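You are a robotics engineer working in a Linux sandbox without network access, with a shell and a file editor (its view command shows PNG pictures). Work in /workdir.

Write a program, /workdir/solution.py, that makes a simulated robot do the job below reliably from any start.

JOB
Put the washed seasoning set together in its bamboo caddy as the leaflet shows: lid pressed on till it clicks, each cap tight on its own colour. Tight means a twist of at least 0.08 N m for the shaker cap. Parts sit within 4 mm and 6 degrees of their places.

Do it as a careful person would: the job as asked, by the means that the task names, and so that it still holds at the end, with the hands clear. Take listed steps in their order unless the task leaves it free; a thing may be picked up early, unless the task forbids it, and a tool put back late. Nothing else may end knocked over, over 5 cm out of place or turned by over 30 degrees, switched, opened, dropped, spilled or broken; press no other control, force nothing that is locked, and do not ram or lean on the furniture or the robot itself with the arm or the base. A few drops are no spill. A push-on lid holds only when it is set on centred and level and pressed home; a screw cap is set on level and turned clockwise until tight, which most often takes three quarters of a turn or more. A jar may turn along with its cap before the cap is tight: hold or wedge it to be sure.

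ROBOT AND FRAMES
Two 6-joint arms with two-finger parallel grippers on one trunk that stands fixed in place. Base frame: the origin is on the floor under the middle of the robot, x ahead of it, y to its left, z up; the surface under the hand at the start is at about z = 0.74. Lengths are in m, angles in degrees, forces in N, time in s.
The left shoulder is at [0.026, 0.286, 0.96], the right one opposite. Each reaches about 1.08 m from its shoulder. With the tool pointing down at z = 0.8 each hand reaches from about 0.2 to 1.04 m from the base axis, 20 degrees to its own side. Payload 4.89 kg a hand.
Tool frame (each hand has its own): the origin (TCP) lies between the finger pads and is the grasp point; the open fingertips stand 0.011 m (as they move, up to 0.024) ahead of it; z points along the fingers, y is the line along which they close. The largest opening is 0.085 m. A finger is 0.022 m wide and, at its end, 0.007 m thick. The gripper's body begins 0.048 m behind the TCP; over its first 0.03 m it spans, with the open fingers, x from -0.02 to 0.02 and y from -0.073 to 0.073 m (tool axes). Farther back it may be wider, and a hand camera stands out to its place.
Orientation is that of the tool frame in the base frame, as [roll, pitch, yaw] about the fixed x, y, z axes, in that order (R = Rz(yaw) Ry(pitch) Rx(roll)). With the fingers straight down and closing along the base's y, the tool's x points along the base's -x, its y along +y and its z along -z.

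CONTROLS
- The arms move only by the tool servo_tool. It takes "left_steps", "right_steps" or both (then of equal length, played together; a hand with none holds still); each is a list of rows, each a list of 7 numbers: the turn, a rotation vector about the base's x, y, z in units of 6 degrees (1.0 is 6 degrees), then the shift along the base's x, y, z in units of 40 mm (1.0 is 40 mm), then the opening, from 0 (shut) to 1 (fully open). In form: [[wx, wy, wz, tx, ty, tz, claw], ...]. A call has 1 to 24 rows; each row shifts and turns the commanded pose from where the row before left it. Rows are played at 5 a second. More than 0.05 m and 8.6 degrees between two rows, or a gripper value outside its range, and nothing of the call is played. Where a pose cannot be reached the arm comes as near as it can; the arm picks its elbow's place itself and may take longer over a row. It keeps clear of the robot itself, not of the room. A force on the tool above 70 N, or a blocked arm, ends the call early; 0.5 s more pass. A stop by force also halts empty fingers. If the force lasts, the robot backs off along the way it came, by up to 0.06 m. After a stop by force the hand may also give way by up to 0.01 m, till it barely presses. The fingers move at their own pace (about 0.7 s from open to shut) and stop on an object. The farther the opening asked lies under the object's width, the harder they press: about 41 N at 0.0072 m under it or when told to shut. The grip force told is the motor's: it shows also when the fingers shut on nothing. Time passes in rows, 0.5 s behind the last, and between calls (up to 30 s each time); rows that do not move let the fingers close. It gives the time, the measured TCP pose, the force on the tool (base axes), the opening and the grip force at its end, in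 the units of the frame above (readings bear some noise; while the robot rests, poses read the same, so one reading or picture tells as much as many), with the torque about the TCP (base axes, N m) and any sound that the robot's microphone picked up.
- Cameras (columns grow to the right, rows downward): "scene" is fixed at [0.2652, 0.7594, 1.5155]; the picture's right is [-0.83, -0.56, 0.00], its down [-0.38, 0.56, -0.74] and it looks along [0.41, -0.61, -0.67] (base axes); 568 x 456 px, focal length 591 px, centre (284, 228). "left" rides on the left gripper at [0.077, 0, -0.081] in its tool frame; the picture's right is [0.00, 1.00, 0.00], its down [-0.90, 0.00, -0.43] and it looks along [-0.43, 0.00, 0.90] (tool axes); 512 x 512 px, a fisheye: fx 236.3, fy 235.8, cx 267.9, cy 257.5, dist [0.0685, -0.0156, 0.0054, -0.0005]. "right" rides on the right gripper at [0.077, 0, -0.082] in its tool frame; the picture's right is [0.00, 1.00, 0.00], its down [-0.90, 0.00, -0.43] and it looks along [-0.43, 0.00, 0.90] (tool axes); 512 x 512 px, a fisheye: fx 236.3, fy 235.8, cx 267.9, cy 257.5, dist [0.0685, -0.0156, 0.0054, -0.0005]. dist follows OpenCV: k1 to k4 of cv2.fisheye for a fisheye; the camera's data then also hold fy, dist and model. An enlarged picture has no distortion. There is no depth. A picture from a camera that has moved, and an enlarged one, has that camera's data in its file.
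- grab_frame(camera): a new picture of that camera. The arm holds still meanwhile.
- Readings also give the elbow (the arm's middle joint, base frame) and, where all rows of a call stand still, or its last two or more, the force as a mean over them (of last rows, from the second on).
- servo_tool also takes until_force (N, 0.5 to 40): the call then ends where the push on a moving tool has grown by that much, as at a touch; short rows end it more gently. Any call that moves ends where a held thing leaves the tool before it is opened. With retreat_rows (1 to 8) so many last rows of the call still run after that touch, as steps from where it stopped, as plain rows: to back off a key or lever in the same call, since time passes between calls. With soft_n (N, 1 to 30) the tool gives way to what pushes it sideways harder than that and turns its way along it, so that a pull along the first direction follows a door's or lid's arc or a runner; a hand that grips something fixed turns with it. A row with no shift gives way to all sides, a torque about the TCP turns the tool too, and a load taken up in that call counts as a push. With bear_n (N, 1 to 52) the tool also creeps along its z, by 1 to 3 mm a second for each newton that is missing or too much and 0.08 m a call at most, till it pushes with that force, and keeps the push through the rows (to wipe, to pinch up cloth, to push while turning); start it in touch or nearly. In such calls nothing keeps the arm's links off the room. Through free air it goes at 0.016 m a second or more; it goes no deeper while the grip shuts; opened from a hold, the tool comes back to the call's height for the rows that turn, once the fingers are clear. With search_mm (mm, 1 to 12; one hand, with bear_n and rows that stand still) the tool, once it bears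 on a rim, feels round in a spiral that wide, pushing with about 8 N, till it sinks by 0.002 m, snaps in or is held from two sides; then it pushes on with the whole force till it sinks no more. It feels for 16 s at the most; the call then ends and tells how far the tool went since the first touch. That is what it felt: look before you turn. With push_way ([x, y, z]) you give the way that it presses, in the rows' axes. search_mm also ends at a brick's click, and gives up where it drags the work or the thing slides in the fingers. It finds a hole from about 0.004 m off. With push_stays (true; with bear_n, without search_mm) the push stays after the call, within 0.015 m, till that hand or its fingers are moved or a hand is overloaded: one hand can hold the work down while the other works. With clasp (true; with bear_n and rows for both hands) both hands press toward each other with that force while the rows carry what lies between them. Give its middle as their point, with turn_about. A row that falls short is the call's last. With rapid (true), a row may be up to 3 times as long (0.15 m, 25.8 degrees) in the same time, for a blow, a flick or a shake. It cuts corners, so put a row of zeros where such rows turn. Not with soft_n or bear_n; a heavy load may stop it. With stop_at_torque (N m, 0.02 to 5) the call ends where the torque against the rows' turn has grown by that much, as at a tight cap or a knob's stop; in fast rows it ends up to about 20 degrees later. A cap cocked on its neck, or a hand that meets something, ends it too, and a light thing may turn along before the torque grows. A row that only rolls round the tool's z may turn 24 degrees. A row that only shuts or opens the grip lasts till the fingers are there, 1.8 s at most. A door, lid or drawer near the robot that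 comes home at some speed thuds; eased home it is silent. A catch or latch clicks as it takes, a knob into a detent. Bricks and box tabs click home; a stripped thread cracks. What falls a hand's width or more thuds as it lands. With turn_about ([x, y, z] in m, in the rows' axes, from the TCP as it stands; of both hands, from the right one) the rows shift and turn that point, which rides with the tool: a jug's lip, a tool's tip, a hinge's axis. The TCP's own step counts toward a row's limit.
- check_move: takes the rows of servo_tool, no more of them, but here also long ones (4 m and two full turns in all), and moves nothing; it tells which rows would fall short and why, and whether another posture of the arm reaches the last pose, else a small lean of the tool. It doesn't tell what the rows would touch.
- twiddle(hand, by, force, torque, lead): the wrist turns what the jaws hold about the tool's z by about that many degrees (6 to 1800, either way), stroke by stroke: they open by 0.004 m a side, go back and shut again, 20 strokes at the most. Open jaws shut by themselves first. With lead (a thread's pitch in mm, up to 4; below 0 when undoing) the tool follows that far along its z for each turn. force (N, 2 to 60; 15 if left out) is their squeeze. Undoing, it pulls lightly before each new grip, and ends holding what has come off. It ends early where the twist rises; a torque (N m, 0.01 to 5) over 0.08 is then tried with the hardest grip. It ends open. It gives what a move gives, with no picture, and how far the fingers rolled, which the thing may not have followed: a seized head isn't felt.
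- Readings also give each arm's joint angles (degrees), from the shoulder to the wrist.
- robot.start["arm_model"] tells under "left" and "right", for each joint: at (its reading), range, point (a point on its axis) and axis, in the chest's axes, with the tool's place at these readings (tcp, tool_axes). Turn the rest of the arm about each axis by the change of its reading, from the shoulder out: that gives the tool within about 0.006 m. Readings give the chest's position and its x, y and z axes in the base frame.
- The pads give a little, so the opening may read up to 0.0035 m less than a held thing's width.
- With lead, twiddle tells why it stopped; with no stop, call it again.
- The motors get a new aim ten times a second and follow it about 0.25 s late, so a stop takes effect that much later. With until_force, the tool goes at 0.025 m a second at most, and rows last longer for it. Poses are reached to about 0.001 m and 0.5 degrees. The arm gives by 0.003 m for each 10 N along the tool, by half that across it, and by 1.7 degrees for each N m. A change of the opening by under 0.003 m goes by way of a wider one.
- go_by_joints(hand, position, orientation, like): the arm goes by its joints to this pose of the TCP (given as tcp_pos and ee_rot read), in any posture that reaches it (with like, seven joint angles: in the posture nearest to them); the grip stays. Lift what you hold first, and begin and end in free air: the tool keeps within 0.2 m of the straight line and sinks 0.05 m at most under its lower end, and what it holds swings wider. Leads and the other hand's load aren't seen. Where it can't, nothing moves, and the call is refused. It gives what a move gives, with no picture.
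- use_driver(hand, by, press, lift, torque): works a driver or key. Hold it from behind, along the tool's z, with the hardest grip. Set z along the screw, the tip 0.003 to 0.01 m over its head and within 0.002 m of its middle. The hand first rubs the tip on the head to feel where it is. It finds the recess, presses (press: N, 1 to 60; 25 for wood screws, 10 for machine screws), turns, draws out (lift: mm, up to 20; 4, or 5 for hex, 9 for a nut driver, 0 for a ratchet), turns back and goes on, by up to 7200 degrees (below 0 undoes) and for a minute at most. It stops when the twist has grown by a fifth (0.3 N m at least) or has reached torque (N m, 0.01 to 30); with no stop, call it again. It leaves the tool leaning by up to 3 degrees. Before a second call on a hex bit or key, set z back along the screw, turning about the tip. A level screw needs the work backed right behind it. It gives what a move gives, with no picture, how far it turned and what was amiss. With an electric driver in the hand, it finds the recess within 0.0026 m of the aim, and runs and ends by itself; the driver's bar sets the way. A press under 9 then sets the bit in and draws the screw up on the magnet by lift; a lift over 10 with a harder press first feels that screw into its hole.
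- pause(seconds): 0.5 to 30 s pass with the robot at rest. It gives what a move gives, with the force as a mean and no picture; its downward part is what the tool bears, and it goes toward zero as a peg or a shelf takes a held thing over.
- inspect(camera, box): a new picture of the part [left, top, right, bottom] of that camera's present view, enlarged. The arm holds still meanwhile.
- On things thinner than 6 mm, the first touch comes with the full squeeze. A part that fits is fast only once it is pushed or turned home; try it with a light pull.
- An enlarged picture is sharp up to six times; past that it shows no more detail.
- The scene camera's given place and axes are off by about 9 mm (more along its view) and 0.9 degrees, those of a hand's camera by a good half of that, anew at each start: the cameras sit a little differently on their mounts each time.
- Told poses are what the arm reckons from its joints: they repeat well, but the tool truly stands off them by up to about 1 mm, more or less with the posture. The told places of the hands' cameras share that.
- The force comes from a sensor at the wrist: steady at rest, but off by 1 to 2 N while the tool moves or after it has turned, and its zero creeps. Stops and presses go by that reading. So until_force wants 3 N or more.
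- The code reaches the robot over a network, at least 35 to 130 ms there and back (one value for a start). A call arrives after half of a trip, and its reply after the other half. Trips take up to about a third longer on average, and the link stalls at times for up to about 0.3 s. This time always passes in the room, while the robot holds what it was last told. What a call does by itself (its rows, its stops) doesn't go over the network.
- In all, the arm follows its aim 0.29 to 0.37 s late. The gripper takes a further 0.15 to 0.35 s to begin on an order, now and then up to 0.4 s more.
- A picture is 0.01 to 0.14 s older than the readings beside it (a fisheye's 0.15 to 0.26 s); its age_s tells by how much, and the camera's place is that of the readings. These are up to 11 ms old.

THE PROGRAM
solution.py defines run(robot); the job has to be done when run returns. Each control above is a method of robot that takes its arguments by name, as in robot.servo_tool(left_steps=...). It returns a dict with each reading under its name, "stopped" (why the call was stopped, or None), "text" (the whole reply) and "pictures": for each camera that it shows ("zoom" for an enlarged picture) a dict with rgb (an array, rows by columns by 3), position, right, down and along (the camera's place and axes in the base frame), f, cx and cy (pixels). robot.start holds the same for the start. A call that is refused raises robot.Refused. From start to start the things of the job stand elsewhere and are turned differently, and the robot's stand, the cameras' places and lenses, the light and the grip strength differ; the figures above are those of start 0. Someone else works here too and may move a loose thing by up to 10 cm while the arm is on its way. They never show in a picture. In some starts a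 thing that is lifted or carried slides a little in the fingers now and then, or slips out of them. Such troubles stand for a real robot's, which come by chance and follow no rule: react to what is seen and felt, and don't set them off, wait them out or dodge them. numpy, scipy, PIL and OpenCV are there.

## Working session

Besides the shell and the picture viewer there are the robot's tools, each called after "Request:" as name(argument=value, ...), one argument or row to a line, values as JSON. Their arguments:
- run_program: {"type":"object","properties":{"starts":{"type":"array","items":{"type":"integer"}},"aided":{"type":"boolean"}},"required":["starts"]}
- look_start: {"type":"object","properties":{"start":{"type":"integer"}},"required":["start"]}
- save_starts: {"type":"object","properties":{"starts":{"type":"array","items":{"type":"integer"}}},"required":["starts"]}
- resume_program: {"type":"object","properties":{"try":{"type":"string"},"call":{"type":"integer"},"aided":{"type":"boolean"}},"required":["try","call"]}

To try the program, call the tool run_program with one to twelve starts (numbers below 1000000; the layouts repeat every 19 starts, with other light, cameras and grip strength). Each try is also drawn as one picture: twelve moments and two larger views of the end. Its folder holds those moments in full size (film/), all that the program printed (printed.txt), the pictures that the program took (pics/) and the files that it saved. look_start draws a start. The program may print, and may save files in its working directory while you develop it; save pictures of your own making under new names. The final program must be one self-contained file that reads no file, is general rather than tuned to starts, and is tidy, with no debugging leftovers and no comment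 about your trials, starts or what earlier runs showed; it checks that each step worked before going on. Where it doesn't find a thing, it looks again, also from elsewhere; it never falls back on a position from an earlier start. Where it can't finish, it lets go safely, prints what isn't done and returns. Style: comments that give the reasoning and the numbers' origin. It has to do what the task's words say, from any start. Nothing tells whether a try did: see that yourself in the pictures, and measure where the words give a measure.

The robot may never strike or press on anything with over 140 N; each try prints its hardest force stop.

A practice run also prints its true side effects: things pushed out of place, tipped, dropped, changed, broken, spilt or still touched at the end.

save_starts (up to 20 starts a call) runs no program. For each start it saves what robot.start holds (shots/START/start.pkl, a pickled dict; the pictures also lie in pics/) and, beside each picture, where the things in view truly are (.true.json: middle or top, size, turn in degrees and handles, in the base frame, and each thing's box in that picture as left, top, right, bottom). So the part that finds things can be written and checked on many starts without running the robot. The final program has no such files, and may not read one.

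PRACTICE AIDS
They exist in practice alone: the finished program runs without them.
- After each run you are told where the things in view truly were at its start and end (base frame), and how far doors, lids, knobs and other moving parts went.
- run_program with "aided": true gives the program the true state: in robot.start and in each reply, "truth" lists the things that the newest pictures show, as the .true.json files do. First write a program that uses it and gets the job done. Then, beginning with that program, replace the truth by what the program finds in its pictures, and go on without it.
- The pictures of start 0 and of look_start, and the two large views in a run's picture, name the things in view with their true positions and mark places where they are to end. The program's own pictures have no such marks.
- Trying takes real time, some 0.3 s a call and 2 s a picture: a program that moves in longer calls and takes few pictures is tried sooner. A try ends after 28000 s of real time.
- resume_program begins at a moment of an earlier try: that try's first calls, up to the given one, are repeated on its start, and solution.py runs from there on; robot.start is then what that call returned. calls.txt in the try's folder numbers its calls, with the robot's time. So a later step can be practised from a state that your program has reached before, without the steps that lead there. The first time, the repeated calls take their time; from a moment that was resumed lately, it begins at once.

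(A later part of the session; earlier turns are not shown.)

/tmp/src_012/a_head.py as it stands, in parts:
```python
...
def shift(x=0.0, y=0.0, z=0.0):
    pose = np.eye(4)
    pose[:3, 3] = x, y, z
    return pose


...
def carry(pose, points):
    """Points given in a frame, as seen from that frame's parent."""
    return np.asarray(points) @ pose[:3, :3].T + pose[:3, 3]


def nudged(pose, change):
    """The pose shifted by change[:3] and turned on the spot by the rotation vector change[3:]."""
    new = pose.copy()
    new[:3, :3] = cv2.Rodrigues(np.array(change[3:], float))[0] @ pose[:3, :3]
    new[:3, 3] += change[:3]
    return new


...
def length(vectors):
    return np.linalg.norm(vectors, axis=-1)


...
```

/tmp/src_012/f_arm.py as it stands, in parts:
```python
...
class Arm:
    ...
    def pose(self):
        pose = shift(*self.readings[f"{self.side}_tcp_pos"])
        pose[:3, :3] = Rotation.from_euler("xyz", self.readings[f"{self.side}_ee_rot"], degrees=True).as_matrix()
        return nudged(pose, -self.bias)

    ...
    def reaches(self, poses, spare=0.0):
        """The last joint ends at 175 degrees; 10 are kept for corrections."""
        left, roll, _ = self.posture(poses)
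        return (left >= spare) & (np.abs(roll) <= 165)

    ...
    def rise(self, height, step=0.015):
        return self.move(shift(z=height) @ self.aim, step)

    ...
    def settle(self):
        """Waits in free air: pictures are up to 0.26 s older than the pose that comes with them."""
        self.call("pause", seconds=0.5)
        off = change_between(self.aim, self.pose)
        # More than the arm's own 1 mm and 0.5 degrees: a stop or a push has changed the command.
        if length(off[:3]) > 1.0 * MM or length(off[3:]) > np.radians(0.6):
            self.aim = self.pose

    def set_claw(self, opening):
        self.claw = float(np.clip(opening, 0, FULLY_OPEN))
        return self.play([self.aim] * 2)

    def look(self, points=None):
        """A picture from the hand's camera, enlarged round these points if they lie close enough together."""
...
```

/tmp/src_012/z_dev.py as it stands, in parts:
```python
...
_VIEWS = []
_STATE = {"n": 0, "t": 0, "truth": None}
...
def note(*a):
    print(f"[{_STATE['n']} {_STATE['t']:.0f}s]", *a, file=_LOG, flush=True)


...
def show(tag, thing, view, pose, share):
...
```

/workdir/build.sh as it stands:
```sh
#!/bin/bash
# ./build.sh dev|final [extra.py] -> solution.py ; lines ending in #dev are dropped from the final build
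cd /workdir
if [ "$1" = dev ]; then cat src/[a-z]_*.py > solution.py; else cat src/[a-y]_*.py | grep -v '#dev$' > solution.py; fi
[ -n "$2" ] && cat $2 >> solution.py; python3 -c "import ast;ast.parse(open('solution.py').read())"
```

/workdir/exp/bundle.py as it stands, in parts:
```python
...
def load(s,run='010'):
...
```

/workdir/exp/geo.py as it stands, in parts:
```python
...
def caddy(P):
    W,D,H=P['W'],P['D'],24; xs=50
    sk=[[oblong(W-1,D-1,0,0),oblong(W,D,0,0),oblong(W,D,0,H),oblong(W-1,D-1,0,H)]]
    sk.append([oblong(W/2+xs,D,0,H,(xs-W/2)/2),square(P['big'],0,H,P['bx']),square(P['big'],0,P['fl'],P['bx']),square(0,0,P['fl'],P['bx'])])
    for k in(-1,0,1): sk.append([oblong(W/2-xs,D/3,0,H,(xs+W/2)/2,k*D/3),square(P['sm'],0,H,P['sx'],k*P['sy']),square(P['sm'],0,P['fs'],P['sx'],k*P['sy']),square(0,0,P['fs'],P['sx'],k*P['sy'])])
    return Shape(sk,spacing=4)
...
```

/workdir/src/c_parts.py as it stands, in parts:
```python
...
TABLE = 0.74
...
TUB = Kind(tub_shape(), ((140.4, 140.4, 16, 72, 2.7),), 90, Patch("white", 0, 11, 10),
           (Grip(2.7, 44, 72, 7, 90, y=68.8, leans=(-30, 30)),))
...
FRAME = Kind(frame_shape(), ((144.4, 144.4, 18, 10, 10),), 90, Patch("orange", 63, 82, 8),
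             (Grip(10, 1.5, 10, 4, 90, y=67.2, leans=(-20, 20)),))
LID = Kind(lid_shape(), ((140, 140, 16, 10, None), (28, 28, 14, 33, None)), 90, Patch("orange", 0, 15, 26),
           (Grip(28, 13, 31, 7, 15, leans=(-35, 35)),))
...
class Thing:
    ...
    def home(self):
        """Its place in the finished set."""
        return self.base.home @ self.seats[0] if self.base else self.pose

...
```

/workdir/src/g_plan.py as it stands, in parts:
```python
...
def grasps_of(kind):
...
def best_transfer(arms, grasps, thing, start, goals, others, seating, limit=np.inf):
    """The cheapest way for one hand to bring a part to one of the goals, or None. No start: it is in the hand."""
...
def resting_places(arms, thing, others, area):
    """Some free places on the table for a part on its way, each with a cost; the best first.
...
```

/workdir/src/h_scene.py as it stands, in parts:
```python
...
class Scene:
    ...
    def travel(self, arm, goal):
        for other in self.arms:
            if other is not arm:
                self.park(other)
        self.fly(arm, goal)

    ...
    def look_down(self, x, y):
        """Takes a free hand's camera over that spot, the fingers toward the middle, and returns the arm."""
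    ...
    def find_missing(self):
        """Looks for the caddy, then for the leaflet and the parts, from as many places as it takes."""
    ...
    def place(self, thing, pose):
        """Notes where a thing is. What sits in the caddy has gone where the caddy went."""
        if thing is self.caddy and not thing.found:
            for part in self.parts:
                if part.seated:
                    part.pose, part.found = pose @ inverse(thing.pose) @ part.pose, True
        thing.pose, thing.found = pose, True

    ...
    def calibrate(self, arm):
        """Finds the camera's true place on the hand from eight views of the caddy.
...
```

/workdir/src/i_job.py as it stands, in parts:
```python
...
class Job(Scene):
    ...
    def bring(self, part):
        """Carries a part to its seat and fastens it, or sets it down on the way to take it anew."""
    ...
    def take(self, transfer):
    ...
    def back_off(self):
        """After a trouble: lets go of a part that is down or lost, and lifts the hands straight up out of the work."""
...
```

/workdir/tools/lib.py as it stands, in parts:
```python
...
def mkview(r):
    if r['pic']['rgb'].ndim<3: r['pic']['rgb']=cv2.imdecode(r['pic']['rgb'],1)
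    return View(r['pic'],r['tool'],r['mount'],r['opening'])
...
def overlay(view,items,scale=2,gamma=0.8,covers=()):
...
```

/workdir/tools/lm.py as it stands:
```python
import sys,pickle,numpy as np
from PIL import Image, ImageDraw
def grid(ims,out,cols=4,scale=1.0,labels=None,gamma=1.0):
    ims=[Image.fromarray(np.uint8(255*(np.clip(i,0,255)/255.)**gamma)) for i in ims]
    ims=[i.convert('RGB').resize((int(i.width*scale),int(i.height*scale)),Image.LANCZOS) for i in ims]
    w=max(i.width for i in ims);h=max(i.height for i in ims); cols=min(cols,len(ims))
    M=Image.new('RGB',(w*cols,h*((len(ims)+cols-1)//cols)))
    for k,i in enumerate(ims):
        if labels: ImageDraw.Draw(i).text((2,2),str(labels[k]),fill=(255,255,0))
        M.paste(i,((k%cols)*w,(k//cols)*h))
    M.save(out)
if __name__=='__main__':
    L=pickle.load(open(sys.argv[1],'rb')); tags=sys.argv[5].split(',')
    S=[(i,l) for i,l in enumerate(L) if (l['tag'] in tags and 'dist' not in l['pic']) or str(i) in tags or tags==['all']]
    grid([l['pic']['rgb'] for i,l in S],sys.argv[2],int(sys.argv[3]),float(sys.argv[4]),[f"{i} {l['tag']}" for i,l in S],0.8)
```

```bash
cd /workdir && grep -E "PLAN|meas|TROUBLE" runs/014_start55/log.txt | cut -c1-120 | head -44; cat tools/sv.py
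```

```text
[94 166s] PLAN tub left 0 2.7 True 1
[100 182s]   v44 meas tub 0.75  [ 0.  -0.5 -0.1 -0.   0.   0.1]
[108 195s]   v46 meas caddy 0.93  [ 2.1  0.3  0.1  0.  -0.  -0.1]
[114 204s]   v47 meas tub 0.76  [-0.4  0.5  0.1 -0.   0.2  0. ]
[114 204s] PLAN dipper well left 0 29.5 True 1
[118 208s]   v48 meas dipper well 0.98  [ 0.   0.8  0.4 -0.   0.  -0.1]
[126 220s]   v50 meas tub 0.82  [ 0.2 -0.  -0.  -0.   0.   0. ]
[132 230s]   v51 meas dipper well 0.98  [-0.8  0.   0.1 -0.   0.2 -0.2]
[132 230s] PLAN corner cup right 0 3 True 1
[138 242s]   v52 meas corner cup 0.96  [-2.1  0.5  0.1  0.  -0.   0. ]
[146 253s]   v54 meas tub 0.91  [-2.7 -0.  -0.1  0.  -0.1 -0. ]
[152 264s]   v55 meas corner cup 0.92  [-0.3 -0.2  0.   0.2 -0.2 -0.2]
[152 264s] PLAN corner cup right 0 3 True 1
[157 272s]   v56 meas corner cup 0.95  [ 0.4  0.3  0.1 -0.  -0.   0.1]
[165 284s]   v58 meas tub 0.91  [ 1.2 -0.2 -0.1 -0.  -0.1 -0.1]
[171 295s]   v59 meas corner cup 0.93  [ 0.4  0.  -0.3  0.  -0.2 -0.1]
[171 295s] PLAN corner cup left 0 3 True 3
[178 309s]   v60 meas corner cup 0.88  [ 1.7 -0.4  0.3  0.   0.   0. ]
[187 325s]   v62 meas tub 0.92  [ 0.8  0.4  0.   0.1 -0.  -0. ]
[193 336s]   v63 meas corner cup 0.93  [-0.7  1.4 -0.1  0.2 -0.1  0.4]
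[193 336s] PLAN corner cup right 0 3 True 2
[199 344s]   v64 meas corner cup 0.95  [ 1.2  0.5  0.1  0.  -0.  -0. ]
[207 357s]   v66 meas tub 0.93  [-1.1  0.6  0.1  0.  -0.  -0.1]
[216 370s]   v68 meas corner cup 0.96  [-1.1  0.6  0.2  0.6 -0.1 -0.2]
[216 370s] PLAN dipper left -5 9.7 False 15
[222 384s]   v69 meas dipper 0.98  [ 0.2  0.4  0.  -0.  -0.   2.1]
[236 405s]   v71 meas dipper 0.95  [ 0.1  0.3  0.5 -0.1 -0.3  0.8]
[236 405s] PLAN dipper left 0 3.2 True 13
[240 410s]   v72 meas dipper 0.94  [-0.1 -1.1  0.1  0.  -0.  -1.2]
[248 423s]   v74 meas dipper well 0.68  [ 1.6  1.   0.   0.   0.  -6.6]
[248 423s] TROUBLE the dipper has to be lined up anew
[250 426s] PLAN dipper left 0 3.2 True 14
[255 430s]   v76 meas dipper well 0.59  [-1.3  0.3  0.1  0.   0.   6.5]
[255 430s] TROUBLE the dipper has to be lined up anew
[257 433s] PLAN dipper left 0 3.2 True 13
[262 437s]   v78 meas dipper well 0.66  [ 3.4  0.4 -0.   0.   0.  -8.5]
[262 437s] TROUBLE the dipper has to be lined up anew
[264 440s] PLAN dipper left 0 3.2 True 13
[269 445s]   v80 meas dipper well 0.59  [-1.1  0.7 -0.  -0.  -0.  -5.2]
[275 454s]   v81 meas dipper 0.93  [-0.5  0.5  0.6  0.2 -0.1 -0.3]
[275 454s] PLAN seal frame left 0 10 True 3
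[279 460s]   v82 meas seal frame 0.84  [ 0.7 -0.4  0.2 -0.  -0.  -0. ]
[287 471s]   v84 meas tub 0.84  [ 1.2  0.4  0.2 -0.  -0.   0.3]
[293 478s]   v85 meas seal frame 0.84  [-0.1  0.1 -0.1 -0.1 -0.1  0.2]
# usage: sv.py run start out cols scale idx...
exec(open('/workdir/tools/lib.py').read())
run,s,out,cols,sc=sys.argv[1:6]
R=pickle.load(open(glob.glob(f'/workdir/runs/{run}_*{s}*/views.pkl')[0],'rb'))
ims=[]
for a in sys.argv[6:]:
    i=int(a.rstrip('rw')); r=R[i]; v=mkview(r); T=world(r); th=T[r['index']]
    items=[] if a.endswith('r') or r['tag']=='wide' else [(th.kind.shape,r['pose'],(255,0,255))]
    if a.endswith('w'): items+=[(t.kind.shape,t.pose,(0,255,255)) for t in T if t.found and t is not th]
    cov=[] if r['tag'] in('held','wide') else [t for t in T if t.found and t is not th]
    im=overlay(v,items,2,covers=cov)
    cv2.putText(im,f"{i} {r['tag']} {r['name']} {r['share']:.2f}",(8,30),0,1,(255,255,0),2)
    ims.append(im)
grid(ims,f'/workdir/v/{out}.png',int(cols),float(sc))
```

```bash
cd /workdir && export OMP_NUM_THREADS=1 OPENBLAS_NUM_THREADS=1 && python3 tools/sv.py 014 55 a 2 0.6 74r 74w; grep -hE "meas dipper well" runs/014_*/log.txt | awk '{print $7}' | tr '\n' ' '
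```

```text
0.95 0.96 0.85 0.97 0.99 0.86 1.00 1.00 0.84 0.98 0.98 0.83 0.90 0.99 0.95 0.97 0.92 0.80 0.98 0.94 0.84 0.97 0.95 0.74 0.99 0.98 0.83 0.98 0.94 0.84 0.98 0.98 0.68 0.59 0.66 0.59 1.00 0.96 0.76 
```

View /workdir/v/a.png

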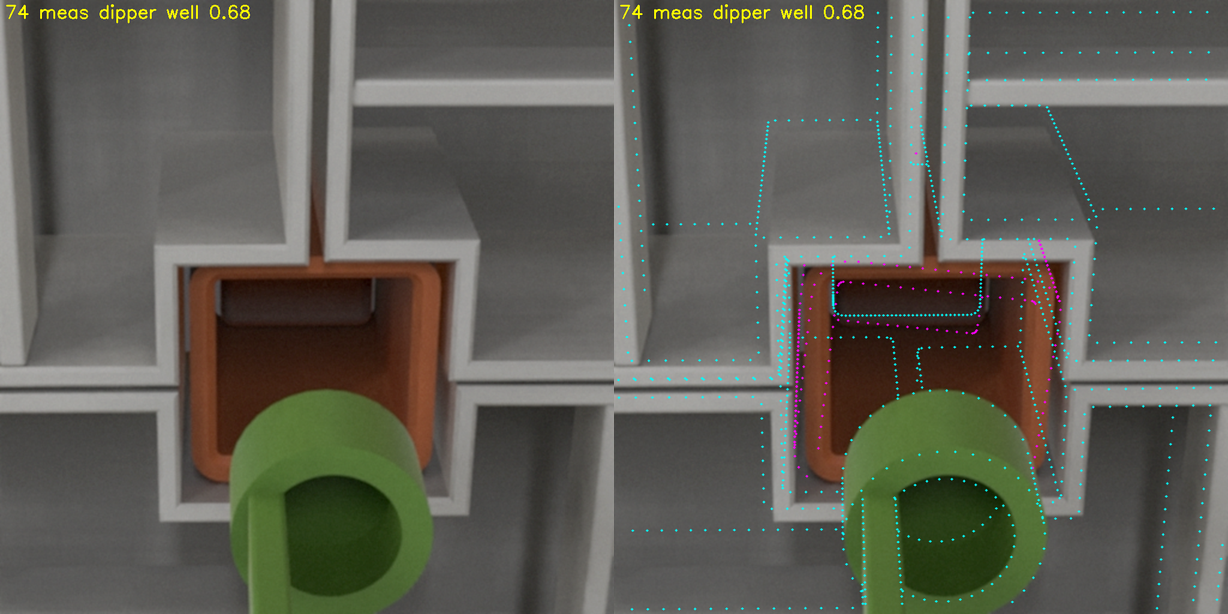

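```bash
cd /workdir && for d in runs/01[0-4]_* runs/00[6-9]_*; do [ -f $d/log.txt ] && awk -v d=$(basename $d) '/PLAN/{p=$0} /left the tool|slipped out/{ if ($0 ~ /TROUBLE/) print d, substr(p,1,60), "||", substr($0,1,70)}' $d/log.txt; done
```

```text
010_start39 [83 152s] PLAN tub left 0 2.7 True 0 || [94 172s] TROUBLE stopped in row 9 (left hand): the held thing left th
012_start38 [164 245s] PLAN tub left 0 2.7 True 0 || [167 250s] TROUBLE the tub has slipped out
012_start39 [145 250s] PLAN corner cup right -10 2.3 True 27 || [156 269s] TROUBLE stopped in row 1 (right hand): the held thing left 
012_start56 [146 261s] PLAN corner cup right 20 3 False 23 || [156 279s] TROUBLE stopped in row 8 (right hand): the held thing left 
012_start56 [282 501s] PLAN seal frame left 0 10 True 3 || [291 514s] TROUBLE stopped in row 1 (left hand): the held thing left t
012_start56 [316 553s] PLAN lid left 0 28 True 0 || [325 568s] TROUBLE stopped in row 7 (left hand): the held thing left t
013_start38 [138 237s] PLAN corner cup left 0 3 True 1 || [147 249s] TROUBLE stopped in row 2 (left hand): the held thing left t
014_start47 [276 434s] PLAN green shaker right 0 42 True 0 || [287 454s] TROUBLE stopped in row 8 (right hand): the held thing left 
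014_start52 [259 427s] PLAN lid left 0 28 True 1 || [268 442s] TROUBLE stopped in row 11 (left hand): the held thing left 
014_start54 [131 234s] PLAN corner cup right 0 3 True 2 || [142 255s] TROUBLE stopped in row 10 (right hand): the held thing left
014_start54 [227 400s] PLAN corner cup left 0 3 True 2 || [238 422s] TROUBLE stopped in row 9 (left hand): the held thing left t
014_start54 [283 498s] PLAN dipper left 0 3.2 True 12 || [294 519s] TROUBLE stopped in row 1 (left hand): the held thing left t
014_start57 [291 484s] PLAN yellow shaker right 0 42 True 0 || [301 503s] TROUBLE the yellow shaker has slipped out
```

```bash
cd /workdir && cp -r src /tmp/src_014 && cat > exp/dropdata.py <<'EOF'


def _run(robot):
    rng = np.random.default_rng(int(robot.start["pictures"]["left"]["rgb"].sum()))
    job = Job(robot); _STATE["job"] = job
    for _ in range(3):
        try:
            job.find_missing(); break
        except Trouble: job.back_off()
    job.area = cv2.convexHull(np.float32([each.pose[:2, 3] for each in job.parts]))[:, 0]
    k = int(rng.choice([0, 0, 1, 2, 4, 6, 6, 7]))
    for _ in range(25):
        todo = [p for p in job.parts[:k] if not p.seated]
        if not todo: break
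        try:
            job.find_missing(); job.bring(todo[0])
        except Trouble as t:
            note("TROUBLE", t); job.back_off()
        except GiveUp as t:
            note("GIVEUP", t); break
    rest = job.parts[k:]
    rest = [rest[0]] + [rest[i] for i in 1 + rng.permutation(len(rest) - 1)][:8]
    for part in rest:
        try:
            if not part.found: continue
            others = job.others(part)
            places = [p for p, c in resting_places(job.arms, part, others, job.area)]
            tr = best_transfer(job.arms, grasps_of(part.kind), part, part.pose, places[:6], others, False)
            if tr is None: continue
            arm = tr.arm
            if not arm.calibrated: job.calibrate(arm)
            note("PLAN", part.name)
            job.take(tr); job.carried = tr
            arm.rise(0.02, 0.008)
            w = rng.choice([rng.uniform(0, 1), rng.uniform(0.7, 1)])
            xy = part.pose[:2, 3] * (1 - w) + w * part.home[:2, 3] + rng.normal(size=2) * 0.008
            tool = shift(*(xy - part.pose[:2, 3]), 0) @ arm.aim
            tool[2, 3] += 0.10
            tip = 0
            if part.kind not in (TUB, LID, FRAME) and rng.random() < 0.6:
                for _ in range(20):
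                    tip = rng.uniform(30, 65); a = rng.uniform(0, 6.28)
                    t2 = nudged(tool, np.r_[0, 0, 0.01, np.radians(tip) * np.cos(a), np.radians(tip) * np.sin(a), 0])
                    if arm.reaches(t2, 0.01) and t2[2, 2] < -0.45 and t2[2, 0] > -0.4:
                        tool = t2; break
            job.travel(arm, tool)
            arm.set_claw(tr.grasp.opened + 6)
            job.carried = None; part.found = False
            arm.rise(0.04); arm.settle()
            note("DROP", part.name, round(w, 2), round(tip))
            for off in ((0, 0), rng.normal(size=2) * 0.08):
                x, y = part.pose[:2, 3] + off
                a = job.look_down(min(x, 0.88), y)
                wide = a.look()
                show("wide", part, wide, part.pose, 0)
                tru = a.readings.get("truth")
                _VIEWS[-1]["truth"] = tru
                things = tru["things"] if isinstance(tru, dict) and "things" in tru else tru
                names = {'tub': 'clear tub', 'dipper': 'little dipper', 'lid': 'tub lid', 'green shaker': 'peppercorn shaker', 'yellow shaker': 'cumin shaker', 'red shaker': 'chilli shaker', 'green cap': 'shaker cap', 'yellow cap': 'shaker cap', 'red cap': 'shaker cap'}
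                c = np.r_[part.pose[:2, 3], TABLE + 0.03]
                try:
                    cs = [np.array(t["centre"]) for t in things if t["name"] == names.get(part.name, part.name)]
                    cs = [q for q in cs if all(length(q - carry(o.pose, [0, 0, o.kind.height / 2])) > 0.012 for o in job.others() if o.kind is part.kind)]
                    c = min(cs, key=lambda q: length(q[:2] - part.pose[:2, 3]))
                except Exception as e:
                    note("no truth", e)
                _VIEWS[-1]["centre"] = c
                size = np.hypot(part.kind.radius, part.kind.height / 2) + 0.04
                spot = c + rng.normal(size=3) * [0.008, 0.008, 0]
                view = a.look(spot + size * np.r_[np.eye(3), -np.eye(3)])
                show("drop", part, view, shift(*spot), 0)
                _VIEWS[-1]["centre"] = c
        except (Trouble, GiveUp) as t:
            note("TROUBLE", t)
            job.back_off()
            if job.carried:
                job.carried.arm.set_claw(job.carried.grasp.opened); job.carried.thing.found = False; job.carried = None
            if not job.caddy.found: job.place(job.caddy, job.caddy.pose)
EOF
./build.sh dev exp/dropdata.py; python3 - <<'EOF'
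import pickle
s=pickle.load(open('/workdir/shots/0/start.pkl','rb')); print(s.keys())
import json; print(json.load(open('/workdir/shots/0/pics/000_left.true.json'))['things'][:2])
EOF
grep -n "truth" exp/*.py | head -5
```

```text
dict_keys(['stopped', 'text', 't', 'left_tcp_pos', 'left_ee_rot', 'left_ft_force', 'left_ft_torque', 'left_opening', 'left_grip_force', 'left_joint angles', 'left_elbow', 'right_tcp_pos', 'right_ee_rot', 'right_ft_force', 'right_ft_torque', 'right_opening', 'right_grip_force', 'right_joint angles', 'right_elbow', 'chest position', 'chest axes', 'pictures', 'arm_model'])
[{'name': 'clear tub', 'centre': [0.802, 0.28, 0.776], 'size': [0.14, 0.14, 0.072], 'yaw': 180.0, 'tilt': 0, 'foot_top_z': [0.74, 0.812], 'box': [299, 260, 386, 340]}, {'name': 'dipper well', 'centre': [0.622, -0.039, 0.763], 'size': [0.029, 0.029, 0.046], 'yaw': 126.0, 'tilt': 0, 'foot_top_z': [0.74, 0.786], 'box': [145, 195, 178, 224]}]
exp/base.py:49:        s.log.append(dict(tag=tag,hand=h,pic=p,st={k:v for k,v in s.st.items() if k not in('pictures','arm_model')},truth=r.get('truth'),text=r['text']))
exp/bundle.py:29:        tr=min(truth(s),key=lambda t:length(np.array(t['centre'][:2])-r['pose'][:2,3]))
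exp/bundle2.py:2:def solve(S,told,use_truth,armn=(0.3,0.3,0.05,0.05)):
exp/bundle2.py:9:        pr=np.tile([0.3*MM,0.3*MM,np.radians(0.3)] if use_truth else [0.05,0.05,0.3],len(keys))
exp/bundle2.py:22:        m,sd,ms=solve(A,told,True); print('    all+truth',m,sd)
```

Request:
run_program(
  starts=[900,901,902,903,904,905,906,907,908,909],
  aided=true,
)

```text
start 900: the program ran to its end; ended at 540 s after 330 calls; force stops 0; side effects: none; picture: runs/015_start900/film.png
truly, at the start (base frame, m): clear tub middle [0.86, 0.205, 0.776], turned -94.0 degrees; dipper well middle [0.636, -0.098, 0.763], turned -100.0 degrees; corner cup middle [0.917, -0.235, 0.765], turned 76.0 degrees; corner cup middle [0.581, -0.485, 0.765], turned -68.0 degrees; corner cup middle [0.741, -0.236, 0.765], turned 91.0 degrees; corner cup middle [0.709, -0.351, 0.765], turned 107.0 degrees; little dipper middle [0.79, -0.319, 0.77], turned 82.0 degrees; seal frame middle [0.649, 0.161, 0.745], turned -91.0 degrees; chilli shaker middle [0.781, -0.484, 0.78], turned 171.0 degrees; cumin shaker middle [0.8, -0.385, 0.78], turned 164.0 degrees; peppercorn shaker middle [0.897, -0.382, 0.78], turned 133.0 degrees; tub lid middle [0.774, 0.438, 0.756], turned -133.0 degrees; shaker cap middle [0.601, -0.308, 0.748], turned -33.0 degrees; shaker cap middle [0.65, -0.025, 0.748], turned -32.0 degrees; shaker cap middle [0.568, -0.124, 0.748], turned 136.0 degrees; bamboo caddy middle [0.79, -0.053, 0.752], turned -90.0 degrees
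truly, at the end (base frame, m): clear tub middle [0.79, -0.015, 0.784], turned -90.0 degrees; dipper well middle [0.749, -0.012, 0.767], turned -76.0 degrees; corner cup middle [0.934, -0.245, 0.765], turned 67.0 degrees; corner cup middle [0.626, -0.181, 0.775], turned -87.0 degrees; corner cup middle [0.728, -0.243, 0.765], turned 104.0 degrees; corner cup middle [0.813, -0.036, 0.789], turned 101.0 degrees; little dipper middle [0.79, -0.319, 0.77], turned 82.0 degrees; seal frame middle [0.804, 0.0, 0.83], turned -108.0 degrees; chilli shaker middle [0.853, -0.33, 0.761], turned -175.0 degrees; cumin shaker middle [0.8, -0.385, 0.78], turned 164.0 degrees; peppercorn shaker middle [0.879, -0.224, 0.761], turned 66.0 degrees; tub lid middle [0.832, 0.108, 0.794], turned -116.0 degrees; shaker cap middle [0.601, -0.308, 0.748], turned -33.0 degrees; shaker cap middle [0.65, -0.025, 0.748], turned -32.0 degrees; shaker cap middle [0.707, 0.138, 0.749], turned -44.0 degrees; bamboo caddy middle [0.79, -0.052, 0.752], turned -90.0 degrees

start 901: the program ran to its end; ended at 507 s after 301 calls; force stops 0; side effects: none; picture: runs/015_start901/film.png
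truly, at the start (base frame, m): clear tub middle [0.976, 0.323, 0.776], turned 137.0 degrees; dipper well middle [0.73, 0.067, 0.763], turned 51.0 degrees; corner cup middle [1.009, -0.256, 0.765], turned 39.0 degrees; corner cup middle [0.651, -0.148, 0.765], turned 91.0 degrees; corner cup middle [0.834, -0.129, 0.765], turned 101.0 degrees; corner cup middle [0.758, -0.293, 0.765], turned -65.0 degrees; little dipper middle [0.748, 0.01, 0.77], turned 140.0 degrees; seal frame middle [0.731, 0.314, 0.745], turned -102.0 degrees; chilli shaker middle [1.024, -0.426, 0.78], turned -43.0 degrees; cumin shaker middle [0.865, -0.331, 0.78], turned -94.0 degrees; peppercorn shaker middle [0.736, -0.39, 0.78], turned -21.0 degrees; tub lid middle [0.924, 0.584, 0.756], turned 75.0 degrees; shaker cap middle [0.931, -0.156, 0.748], turned -22.0 degrees; shaker cap middle [0.744, -0.133, 0.748], turned -2.0 degrees; shaker cap middle [0.671, -0.301, 0.748], turned -156.0 degrees
truly, at the end (base frame, m): clear tub middle [0.88, 0.091, 0.8], turned 137.0 degrees; dipper well middle [0.73, 0.067, 0.763], turned 51.0 degrees; corner cup middle [1.019, 0.049, 0.779], turned 30.0 degrees; corner cup middle [0.651, -0.148, 0.765], turned 91.0 degrees; corner cup middle [0.834, -0.13, 0.765], turned 100.0 degrees; corner cup middle [0.896, -0.092, 0.794], turned 90.0 degrees; little dipper middle [0.736, -0.003, 0.75], turned -30.0 degrees; seal frame middle [0.894, 0.175, 0.794], turned -98.0 degrees; chilli shaker middle [1.055, -0.16, 0.761], turned -144.0 degrees; cumin shaker middle [0.8, -0.373, 0.78], turned -94.0 degrees; peppercorn shaker middle [0.736, -0.39, 0.78], turned -21.0 degrees; tub lid middle [0.924, 0.584, 0.756], turned 75.0 degrees; shaker cap middle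 [0.912, -0.12, 0.748], turned -25.0 degrees; shaker cap middle [0.744, -0.133, 0.748], turned -2.0 degrees; shaker cap middle [0.79, -0.193, 0.749], turned -11.0 degrees; bamboo caddy middle [0.89, 0.047, 0.752], turned -90.0 degrees

start 902: the program ran to its end; ended at 720 s after 418 calls; force stops 0; side effects: sb cumin was dropped, not set down; sb chilli was dropped, not set down; sb peppercorn was dropped, not set down; picture: runs/015_start902/film.png
truly, at the start (base frame, m): clear tub middle [0.841, 0.277, 0.776], turned -69.0 degrees; dipper well middle [0.572, 0.036, 0.763], turned 152.0 degrees; corner cup middle [0.667, -0.328, 0.765], turned -125.0 degrees; corner cup middle [0.838, -0.134, 0.765], turned 51.0 degrees; corner cup middle [0.682, -0.171, 0.765], turned 11.0 degrees; corner cup middle [0.601, -0.05, 0.765], turned 178.0 degrees; little dipper middle [0.932, 0.04, 0.77], turned 89.0 degrees; seal frame middle [0.633, 0.267, 0.745], turned -89.0 degrees; chilli shaker middle [0.845, -0.286, 0.78], turned 41.0 degrees; cumin shaker middle [0.953, -0.314, 0.78], turned 27.0 degrees; peppercorn shaker middle [0.732, -0.495, 0.78], turned 45.0 degrees; tub lid middle [0.677, 0.475, 0.756], turned 106.0 degrees; shaker cap middle [0.932, -0.187, 0.748], turned -161.0 degrees; shaker cap middle [0.563, -0.154, 0.748], turned 100.0 degrees; shaker cap middle [0.581, -0.226, 0.748], turned 67.0 degrees; bamboo caddy middle [0.79, 0.047, 0.752], turned -90.0 degrees
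truly, at the end (base frame, m): clear tub middle [0.79, 0.085, 0.784], turned -91.0 degrees; dipper well middle [0.79, 0.084, 0.775], turned -180.0 degrees; corner cup middle [0.823, 0.051, 0.777], turned -91.0 degrees; corner cup middle [0.757, 0.119, 0.777], turned 89.0 degrees; corner cup middle [0.824, 0.118, 0.777], turned 0.0 degrees; corner cup middle [0.757, 0.051, 0.777], turned 180.0 degrees; little dipper middle [0.804, 0.041, 0.786], turned -7.0 degrees; seal frame middle [0.741, 0.163, 0.8], turned -91.0 degrees; chilli shaker middle [0.796, -0.199, 0.761], turned -176.0 degrees; cumin shaker middle [0.737, -0.011, 0.785], turned 83.0 degrees; peppercorn shaker middle [0.759, -0.282, 0.761], turned -125.0 degrees; tub lid middle [0.763, 0.243, 0.756], turned 91.0 degrees; shaker cap middle [0.851, -0.035, 0.764], turned -53.0 degrees; shaker cap middle [0.558, -0.099, 0.749], turned -67.0 degrees; shaker cap middle [0.642, -0.167, 0.748], turned 67.0 degrees; bamboo caddy middle [0.79, 0.048, 0.752], turned -90.0 degrees

start 903: the program ran to its end; ended at 714 s after 440 calls; force stops 0; side effects: sb cumin broken; picture: runs/015_start903/film.png
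truly, at the start (base frame, m): clear tub middle [0.864, 0.399, 0.776], turned -91.0 degrees; dipper well middle [0.931, 0.013, 0.763], turned 25.0 degrees; corner cup middle [0.931, -0.074, 0.765], turned -163.0 degrees; corner cup middle [0.752, -0.315, 0.765], turned -90.0 degrees; corner cup middle [0.806, -0.208, 0.765], turned -162.0 degrees; corner cup middle [0.687, -0.182, 0.765], turned 46.0 degrees; little dipper middle [0.653, 0.214, 0.77], turned -170.0 degrees; seal frame middle [0.687, 0.413, 0.745], turned 2.0 degrees; chilli shaker middle [0.562, -0.271, 0.78], turned 35.0 degrees; cumin shaker middle [0.568, -0.065, 0.78], turned -105.0 degrees; peppercorn shaker middle [0.616, 0.098, 0.78], turned -89.0 degrees; tub lid middle [0.659, 0.626, 0.756], turned -142.0 degrees; shaker cap middle [0.773, -0.093, 0.748], turned 42.0 degrees; shaker cap middle [0.933, -0.318, 0.748], turned 178.0 degrees; shaker cap middle [0.593, 0.184, 0.748], turned 18.0 degrees; bamboo caddy middle [0.79, 0.147, 0.752], turned -90.0 degrees
truly, at the end (base frame, m): clear tub middle [0.79, 0.184, 0.784], turned -90.0 degrees; dipper well middle [0.789, 0.184, 0.775], turned -90.0 degrees; corner cup middle [0.757, 0.151, 0.777], turned 180.0 degrees; corner cup middle [0.823, 0.151, 0.777], turned -90.0 degrees; corner cup middle [0.756, 0.217, 0.777], turned 90.0 degrees; corner cup middle [0.822, 0.217, 0.777], turned 0.0 degrees; little dipper middle [0.806, 0.239, 0.815], turned -23.0 degrees; seal frame middle [0.788, 0.219, 0.823], turned 2.0 degrees; chilli shaker middle [0.892, -0.046, 0.761], turned 59.0 degrees; cumin shaker middle [0.054, 11.861, -60.039], turned 55.0 degrees; peppercorn shaker middle [0.624, 0.053, 0.761], turned -94.0 degrees; tub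 lid middle [0.711, 0.427, 0.756], turned -142.0 degrees; shaker cap middle [0.854, 0.094, 0.783], turned 81.0 degrees; shaker cap middle [0.782, 0.064, 0.765], turned -89.0 degrees; shaker cap middle [0.675, 0.089, 0.758], turned -123.0 degrees; bamboo caddy middle [0.79, 0.148, 0.752], turned -90.0 degrees

start 904: the program ran to its end; ended at 559 s after 343 calls; force stops 0; side effects: none; picture: runs/015_start904/film.png
truly, at the start (base frame, m): clear tub middle [0.8, 0.323, 0.776], turned -95.0 degrees; dipper well middle [0.582, 0.083, 0.763], turned 170.0 degrees; corner cup middle [0.822, -0.074, 0.765], turned -85.0 degrees; corner cup middle [0.931, -0.297, 0.765], turned -86.0 degrees; corner cup middle [0.616, -0.142, 0.765], turned 29.0 degrees; corner cup middle [0.555, -0.312, 0.765], turned 179.0 degrees; little dipper middle [0.558, -0.026, 0.77], turned 82.0 degrees; seal frame middle [0.604, 0.328, 0.745], turned -92.0 degrees; chilli shaker middle [1.01, -0.186, 0.78], turned 85.0 degrees; cumin shaker middle [0.652, -0.325, 0.78], turned 24.0 degrees; peppercorn shaker middle [0.846, -0.413, 0.78], turned 66.0 degrees; tub lid middle [0.814, 0.555, 0.756], turned -118.0 degrees; shaker cap middle [0.645, -0.012, 0.748], turned 63.0 degrees; shaker cap middle [0.735, -0.104, 0.748], turned -77.0 degrees; shaker cap middle [0.893, -0.15, 0.748], turned -9.0 degrees; bamboo caddy middle [0.79, 0.097, 0.752], turned -90.0 degrees
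truly, at the end (base frame, m): clear tub middle [0.807, 0.127, 0.784], turned -91.0 degrees; dipper well middle [0.808, 0.127, 0.775], turned 179.0 degrees; corner cup middle [0.842, 0.159, 0.777], turned -1.0 degrees; corner cup middle [0.773, 0.095, 0.777], turned 179.0 degrees; corner cup middle [0.616, -0.142, 0.765], turned 29.0 degrees; corner cup middle [0.836, 0.096, 0.828], turned -178.0 degrees; little dipper middle [0.509, 0.06, 0.749], turned 20.0 degrees; seal frame middle [0.665, 0.16, 0.758], turned -96.0 degrees; chilli shaker middle [1.01, -0.186, 0.78], turned 85.0 degrees; cumin shaker middle [0.848, -0.126, 0.761], turned -15.0 degrees; peppercorn shaker middle [0.731, 0.042, 0.785], turned -114.0 degrees; tub lid middle [0.814, 0.555, 0.756], turned -118.0 degrees; shaker cap middle [0.796, -0.047, 0.749], turned -61.0 degrees; shaker cap middle [0.804, 0.003, 0.756], turned 153.0 degrees; shaker cap middle [0.901, -0.169, 0.748], turned -9.0 degrees; bamboo caddy middle [0.806, 0.091, 0.752], turned -91.0 degrees

start 905: the program ran to its end; ended at 708 s after 412 calls; force stops 0; side effects: sb chilli cap on the floor; sb chilli was dropped, not set down; sb peppercorn was dropped, not set down; sb cumin was dropped, not set down; picture: runs/015_start905/film.png
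truly, at the start (base frame, m): clear tub middle [0.859, 0.317, 0.776], turned -56.0 degrees; dipper well middle [0.678, 0.033, 0.763], turned 56.0 degrees; corner cup middle [0.919, -0.16, 0.765], turned -127.0 degrees; corner cup middle [0.75, -0.471, 0.765], turned 47.0 degrees; corner cup middle [0.816, -0.164, 0.765], turned -174.0 degrees; corner cup middle [0.678, -0.156, 0.765], turned -98.0 degrees; little dipper middle [0.728, -0.28, 0.77], turned -133.0 degrees; seal frame middle [0.657, 0.338, 0.745], turned 74.0 degrees; chilli shaker middle [0.691, -0.374, 0.78], turned 101.0 degrees; cumin shaker middle [0.898, -0.43, 0.78], turned 71.0 degrees; peppercorn shaker middle [0.882, -0.337, 0.78], turned -156.0 degrees; tub lid middle [0.724, 0.555, 0.756], turned -178.0 degrees; shaker cap middle [0.629, -0.066, 0.748], turned -91.0 degrees; shaker cap middle [0.641, -0.269, 0.748], turned -46.0 degrees; shaker cap middle [0.814, -0.253, 0.748], turned 53.0 degrees; bamboo caddy middle [0.84, 0.047, 0.752], turned -90.0 degrees
truly, at the end (base frame, m): clear tub middle [0.839, 0.084, 0.784], turned -90.0 degrees; dipper well middle [0.839, 0.084, 0.775], turned 91.0 degrees; corner cup middle [0.873, 0.116, 0.777], turned 0.0 degrees; corner cup middle [0.806, 0.118, 0.777], turned 90.0 degrees; corner cup middle [0.806, 0.051, 0.777], turned -180.0 degrees; corner cup middle [0.873, 0.051, 0.777], turned -90.0 degrees; little dipper middle [0.839, 0.084, 0.788], turned -89.0 degrees; seal frame middle [0.771, 0.142, 0.785], turned 48.0 degrees; chilli shaker middle [0.924, -0.099, 0.761], turned -145.0 degrees; cumin shaker middle [0.829, -0.036, 0.805], turned 93.0 degrees; peppercorn shaker middle [0.851, -0.205, 0.761], turned -142.0 degrees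; tub lid middle [0.658, 0.497, 0.756], turned 174.0 degrees; shaker cap middle [0.837, -0.036, 0.756], turned 18.0 degrees; shaker cap middle [0.789, -0.175, 0.748], turned 42.0 degrees; bamboo caddy middle [0.84, 0.047, 0.752], turned -90.0 degrees; seasoning set leaflet middle [1.153, -0.011, 0.873], turned -92.0 degrees

start 906: the program ran to its end; ended at 624 s after 380 calls; force stops 0; side effects: sb chilli cap on the floor; picture: runs/015_start906/film.png
truly, at the start (base frame, m): clear tub middle [0.787, 0.264, 0.776], turned 90.0 degrees; dipper well middle [0.62, -0.031, 0.763], turned -172.0 degrees; corner cup middle [0.858, -0.14, 0.765], turned -120.0 degrees; corner cup middle [0.801, -0.443, 0.765], turned -78.0 degrees; corner cup middle [0.628, 0.056, 0.765], turned -73.0 degrees; corner cup middle [0.737, -0.228, 0.765], turned 135.0 degrees; little dipper middle [0.59, -0.153, 0.77], turned 170.0 degrees; seal frame middle [0.603, 0.278, 0.745], turned 76.0 degrees; chilli shaker middle [0.618, -0.345, 0.78], turned -73.0 degrees; cumin shaker middle [0.636, -0.095, 0.78], turned -104.0 degrees; peppercorn shaker middle [0.712, -0.385, 0.78], turned -88.0 degrees; tub lid middle [0.925, 0.47, 0.756], turned 94.0 degrees; shaker cap middle [0.722, -0.127, 0.748], turned 132.0 degrees; shaker cap middle [0.899, -0.33, 0.748], turned -103.0 degrees; shaker cap middle [0.637, -0.452, 0.748], turned -119.0 degrees; bamboo caddy middle [0.79, 0.047, 0.752], turned -90.0 degrees
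truly, at the end (base frame, m): clear tub middle [0.791, 0.084, 0.784], turned 90.0 degrees; dipper well middle [0.791, 0.084, 0.775], turned 179.0 degrees; corner cup middle [0.823, 0.05, 0.777], turned -90.0 degrees; corner cup middle [0.71, -0.405, 0.773], turned 21.0 degrees; corner cup middle [0.824, 0.117, 0.777], turned 0.0 degrees; corner cup middle [0.673, -0.192, 0.765], turned 156.0 degrees; little dipper middle [0.683, 0.011, 0.762], turned 112.0 degrees; seal frame middle [0.703, 0.137, 0.785], turned 60.0 degrees; chilli shaker middle [0.6, -0.348, 0.78], turned -38.0 degrees; cumin shaker middle [0.804, -0.024, 0.79], turned -92.0 degrees; peppercorn shaker middle [0.668, -0.315, 0.761], turned -140.0 degrees; tub lid middle [0.882, 0.347, 0.756], turned 94.0 degrees; shaker cap middle [0.825, -0.115, 0.748], turned -102.0 degrees; shaker cap middle [0.637, -0.452, 0.748], turned -119.0 degrees; bamboo caddy middle [0.79, 0.048, 0.752], turned -90.0 degrees; seasoning set leaflet middle [1.099, 0.109, 0.873], turned -87.0 degrees

start 907: the program ran to its end; ended at 550 s after 325 calls; force stops 0; side effects: sb peppercorn cap on the floor; sb peppercorn was dropped, not set down; sb chilli was dropped, not set down; sb lid was dropped, not set down; picture: runs/015_start907/film.png
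truly, at the start (base frame, m): clear tub middle [0.869, 0.379, 0.776], turned 82.0 degrees; dipper well middle [0.656, 0.079, 0.763], turned -164.0 degrees; corner cup middle [0.734, -0.043, 0.765], turned 172.0 degrees; corner cup middle [0.634, -0.364, 0.765], turned -56.0 degrees; corner cup middle [0.949, -0.149, 0.765], turned -76.0 degrees; corner cup middle [0.793, -0.222, 0.765], turned 99.0 degrees; little dipper middle [0.642, 0.015, 0.77], turned 126.0 degrees; seal frame middle [0.627, 0.361, 0.745], turned -86.0 degrees; chilli shaker middle [0.636, -0.179, 0.78], turned 7.0 degrees; cumin shaker middle [0.59, -0.054, 0.78], turned 169.0 degrees; peppercorn shaker middle [0.773, -0.123, 0.78], turned -15.0 degrees; tub lid middle [0.68, 0.591, 0.756], turned -105.0 degrees; shaker cap middle [0.708, -0.118, 0.748], turned -16.0 degrees; shaker cap middle [0.602, 0.174, 0.748], turned -106.0 degrees; shaker cap middle [0.576, 0.022, 0.748], turned 175.0 degrees; bamboo caddy middle [0.79, 0.147, 0.752], turned -90.0 degrees
truly, at the end (base frame, m): clear tub middle [0.789, 0.189, 0.784], turned 90.0 degrees; dipper well middle [0.789, 0.189, 0.775], turned -179.0 degrees; corner cup middle [0.82, 0.192, 0.818], turned -180.0 degrees; corner cup middle [0.634, -0.364, 0.765], turned -56.0 degrees; corner cup middle [0.853, -0.024, 0.775], turned -95.0 degrees; corner cup middle [0.823, 0.087, 0.797], turned 58.0 degrees; little dipper middle [0.611, 0.048, 0.75], turned -136.0 degrees; seal frame middle [0.627, 0.361, 0.745], turned -86.0 degrees; chilli shaker middle [0.799, -0.003, 0.77], turned -5.0 degrees; cumin shaker middle [0.59, -0.054, 0.78], turned 169.0 degrees; peppercorn shaker middle [0.777, -0.091, 0.761], turned 106.0 degrees;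 tub lid middle [0.727, 0.356, 0.764], turned -107.0 degrees; shaker cap middle [0.708, -0.118, 0.748], turned -16.0 degrees; shaker cap middle [0.786, 0.066, 0.764], turned 59.0 degrees; shaker cap middle [0.168, 0.193, 0.02], turned 90.0 degrees; bamboo caddy middle [0.79, 0.151, 0.752], turned -90.0 degrees

start 908: the program ran to its end; ended at 751 s after 456 calls; force stops 0; side effects: sb peppercorn cap on the floor; picture: runs/015_start908/film.png
truly, at the start (base frame, m): clear tub middle [0.915, 0.333, 0.776], turned -14.0 degrees; dipper well middle [0.725, 0.164, 0.763], turned -163.0 degrees; corner cup middle [0.804, -0.202, 0.765], turned -176.0 degrees; corner cup middle [0.734, 0.025, 0.765], turned -23.0 degrees; corner cup middle [0.733, -0.105, 0.765], turned 73.0 degrees; corner cup middle [0.765, -0.418, 0.765], turned 156.0 degrees; little dipper middle [1.043, -0.051, 0.77], turned -61.0 degrees; seal frame middle [0.72, 0.314, 0.745], turned -97.0 degrees; chilli shaker middle [1.003, -0.308, 0.78], turned -12.0 degrees; cumin shaker middle [0.919, -0.223, 0.78], turned 21.0 degrees; peppercorn shaker middle [0.675, -0.294, 0.78], turned 132.0 degrees; tub lid middle [0.796, 0.556, 0.756], turned 26.0 degrees; shaker cap middle [0.898, -0.069, 0.748], turned 118.0 degrees; shaker cap middle [0.717, -0.215, 0.748], turned -14.0 degrees; shaker cap middle [0.788, -0.301, 0.748], turned 43.0 degrees
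truly, at the end (base frame, m): clear tub middle [0.89, 0.135, 0.784], turned 0.0 degrees; dipper well middle [0.89, 0.135, 0.775], turned -180.0 degrees; corner cup middle [0.858, 0.101, 0.777], turned 180.0 degrees; corner cup middle [0.924, 0.169, 0.777], turned 0.0 degrees; corner cup middle [0.924, 0.103, 0.777], turned -90.0 degrees; corner cup middle [0.857, 0.168, 0.777], turned 90.0 degrees; little dipper middle [0.891, 0.135, 0.788], turned -90.0 degrees; seal frame middle [0.789, 0.189, 0.785], turned -109.0 degrees; chilli shaker middle [1.058, -0.263, 0.78], turned -16.0 degrees; cumin shaker middle [0.855, 0.003, 0.785], turned 176.0 degrees; peppercorn shaker middle [0.881, -0.163, 0.761], turned -68.0 degrees; tub lid middle [0.845, 0.346, 0.756], turned 26.0 degrees; shaker cap middle [0.881, -0.054, 0.748], turned 112.0 degrees; shaker cap middle [0.846, -0.079, 0.748], turned -33.0 degrees; shaker cap middle [-1.49, 0.53, 0.019], turned -166.0 degrees; bamboo caddy middle [0.89, 0.097, 0.752], turned -90.0 degrees

start 909: the program ran to its end; ended at 497 s after 296 calls; force stops 0; side effects: none; picture: runs/015_start909/film.png
truly, at the start (base frame, m): clear tub middle [0.884, 0.3, 0.776], turned 113.0 degrees; dipper well middle [0.612, -0.107, 0.763], turned -21.0 degrees; corner cup middle [0.967, -0.141, 0.765], turned -91.0 degrees; corner cup middle [0.901, -0.441, 0.765], turned 46.0 degrees; corner cup middle [0.866, -0.194, 0.765], turned 96.0 degrees; corner cup middle [0.925, -0.315, 0.765], turned -150.0 degrees; little dipper middle [0.753, -0.151, 0.77], turned -34.0 degrees; seal frame middle [0.655, 0.27, 0.745], turned -95.0 degrees; chilli shaker middle [0.789, -0.223, 0.78], turned -172.0 degrees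; cumin shaker middle [0.699, -0.117, 0.78], turned -96.0 degrees; peppercorn shaker middle [0.776, -0.312, 0.78], turned -163.0 degrees; tub lid middle [0.749, 0.499, 0.756], turned 22.0 degrees; shaker cap middle [0.646, -0.204, 0.748], turned -34.0 degrees; shaker cap middle [0.721, -0.239, 0.748], turned 116.0 degrees; shaker cap middle [0.621, 0.151, 0.748], turned -35.0 degrees; bamboo caddy middle [0.84, 0.047, 0.752], turned -90.0 degrees
truly, at the end (base frame, m): clear tub middle [0.84, 0.085, 0.784], turned 90.0 degrees; dipper well middle [0.615, -0.1, 0.755], turned 125.0 degrees; corner cup middle [0.967, -0.141, 0.765], turned -91.0 degrees; corner cup middle [0.837, -0.267, 0.773], turned 12.0 degrees; corner cup middle [0.867, -0.191, 0.765], turned 97.0 degrees; corner cup middle [0.926, -0.314, 0.765], turned -149.0 degrees; little dipper middle [0.787, -0.184, 0.75], turned -113.0 degrees; seal frame middle [0.73, 0.193, 0.787], turned -93.0 degrees; chilli shaker middle [0.789, -0.223, 0.78], turned -172.0 degrees; cumin shaker middle [0.699, -0.117, 0.78], turned -97.0 degrees; peppercorn shaker middle [0.771, -0.271, 0.78], turned -158.0 degrees; tub lid middle [0.837, 0.099, 0.842], turned 21.0 degrees; shaker cap middle [0.761, -0.18, 0.754], turned -31.0 degrees; shaker cap middle [0.813, -0.176, 0.751], turned 73.0 degrees; shaker cap middle [0.621, 0.053, 0.749], turned 78.0 degrees; bamboo caddy middle [0.84, 0.048, 0.752], turned -90.0 degrees
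```

```bash
cd /workdir && export OMP_NUM_THREADS=1 OPENBLAS_NUM_THREADS=1 && cat > exp/dropview.py <<'EOF'
exec(open('/workdir/tools/lib.py').read())
S=[]
for d in sorted(glob.glob('/workdir/runs/015_*')):
    R=pickle.load(open(d+'/views.pkl','rb'))
    for i,r in enumerate(R):
        if r['tag']=='drop': S.append((d[-3:],i,R[i-1],r))
pickle.dump(S,open('/tmp/drops.pkl','wb'))
print(len(S)); print(S[0][2]['truth'][:1] if isinstance(S[0][2]['truth'],list) else S[0][2]['truth'].keys())
ims=[]
for k,(s,i,w,r) in enumerate(S):
    if k%2: continue
    v=mkview(r); im=cv2.resize(overlay(v,[],1),(160,160),interpolation=cv2.INTER_AREA)
    cv2.putText(im,f"{k} {r['name'][:12]}",(2,11),0,0.38,(255,255,0),1); ims.append(im)
grid(ims,'/workdir/v/a.png',11,1)
EOF
python3 exp/dropview.py
```

```text
158
[{'name': 'clear tub', 'centre': [0.79, -0.016, 0.784], 'size': [0.14, 0.14, 0.072], 'yaw': -90.0, 'tilt': 0, 'foot_top_z': [0.748, 0.82]}]
```

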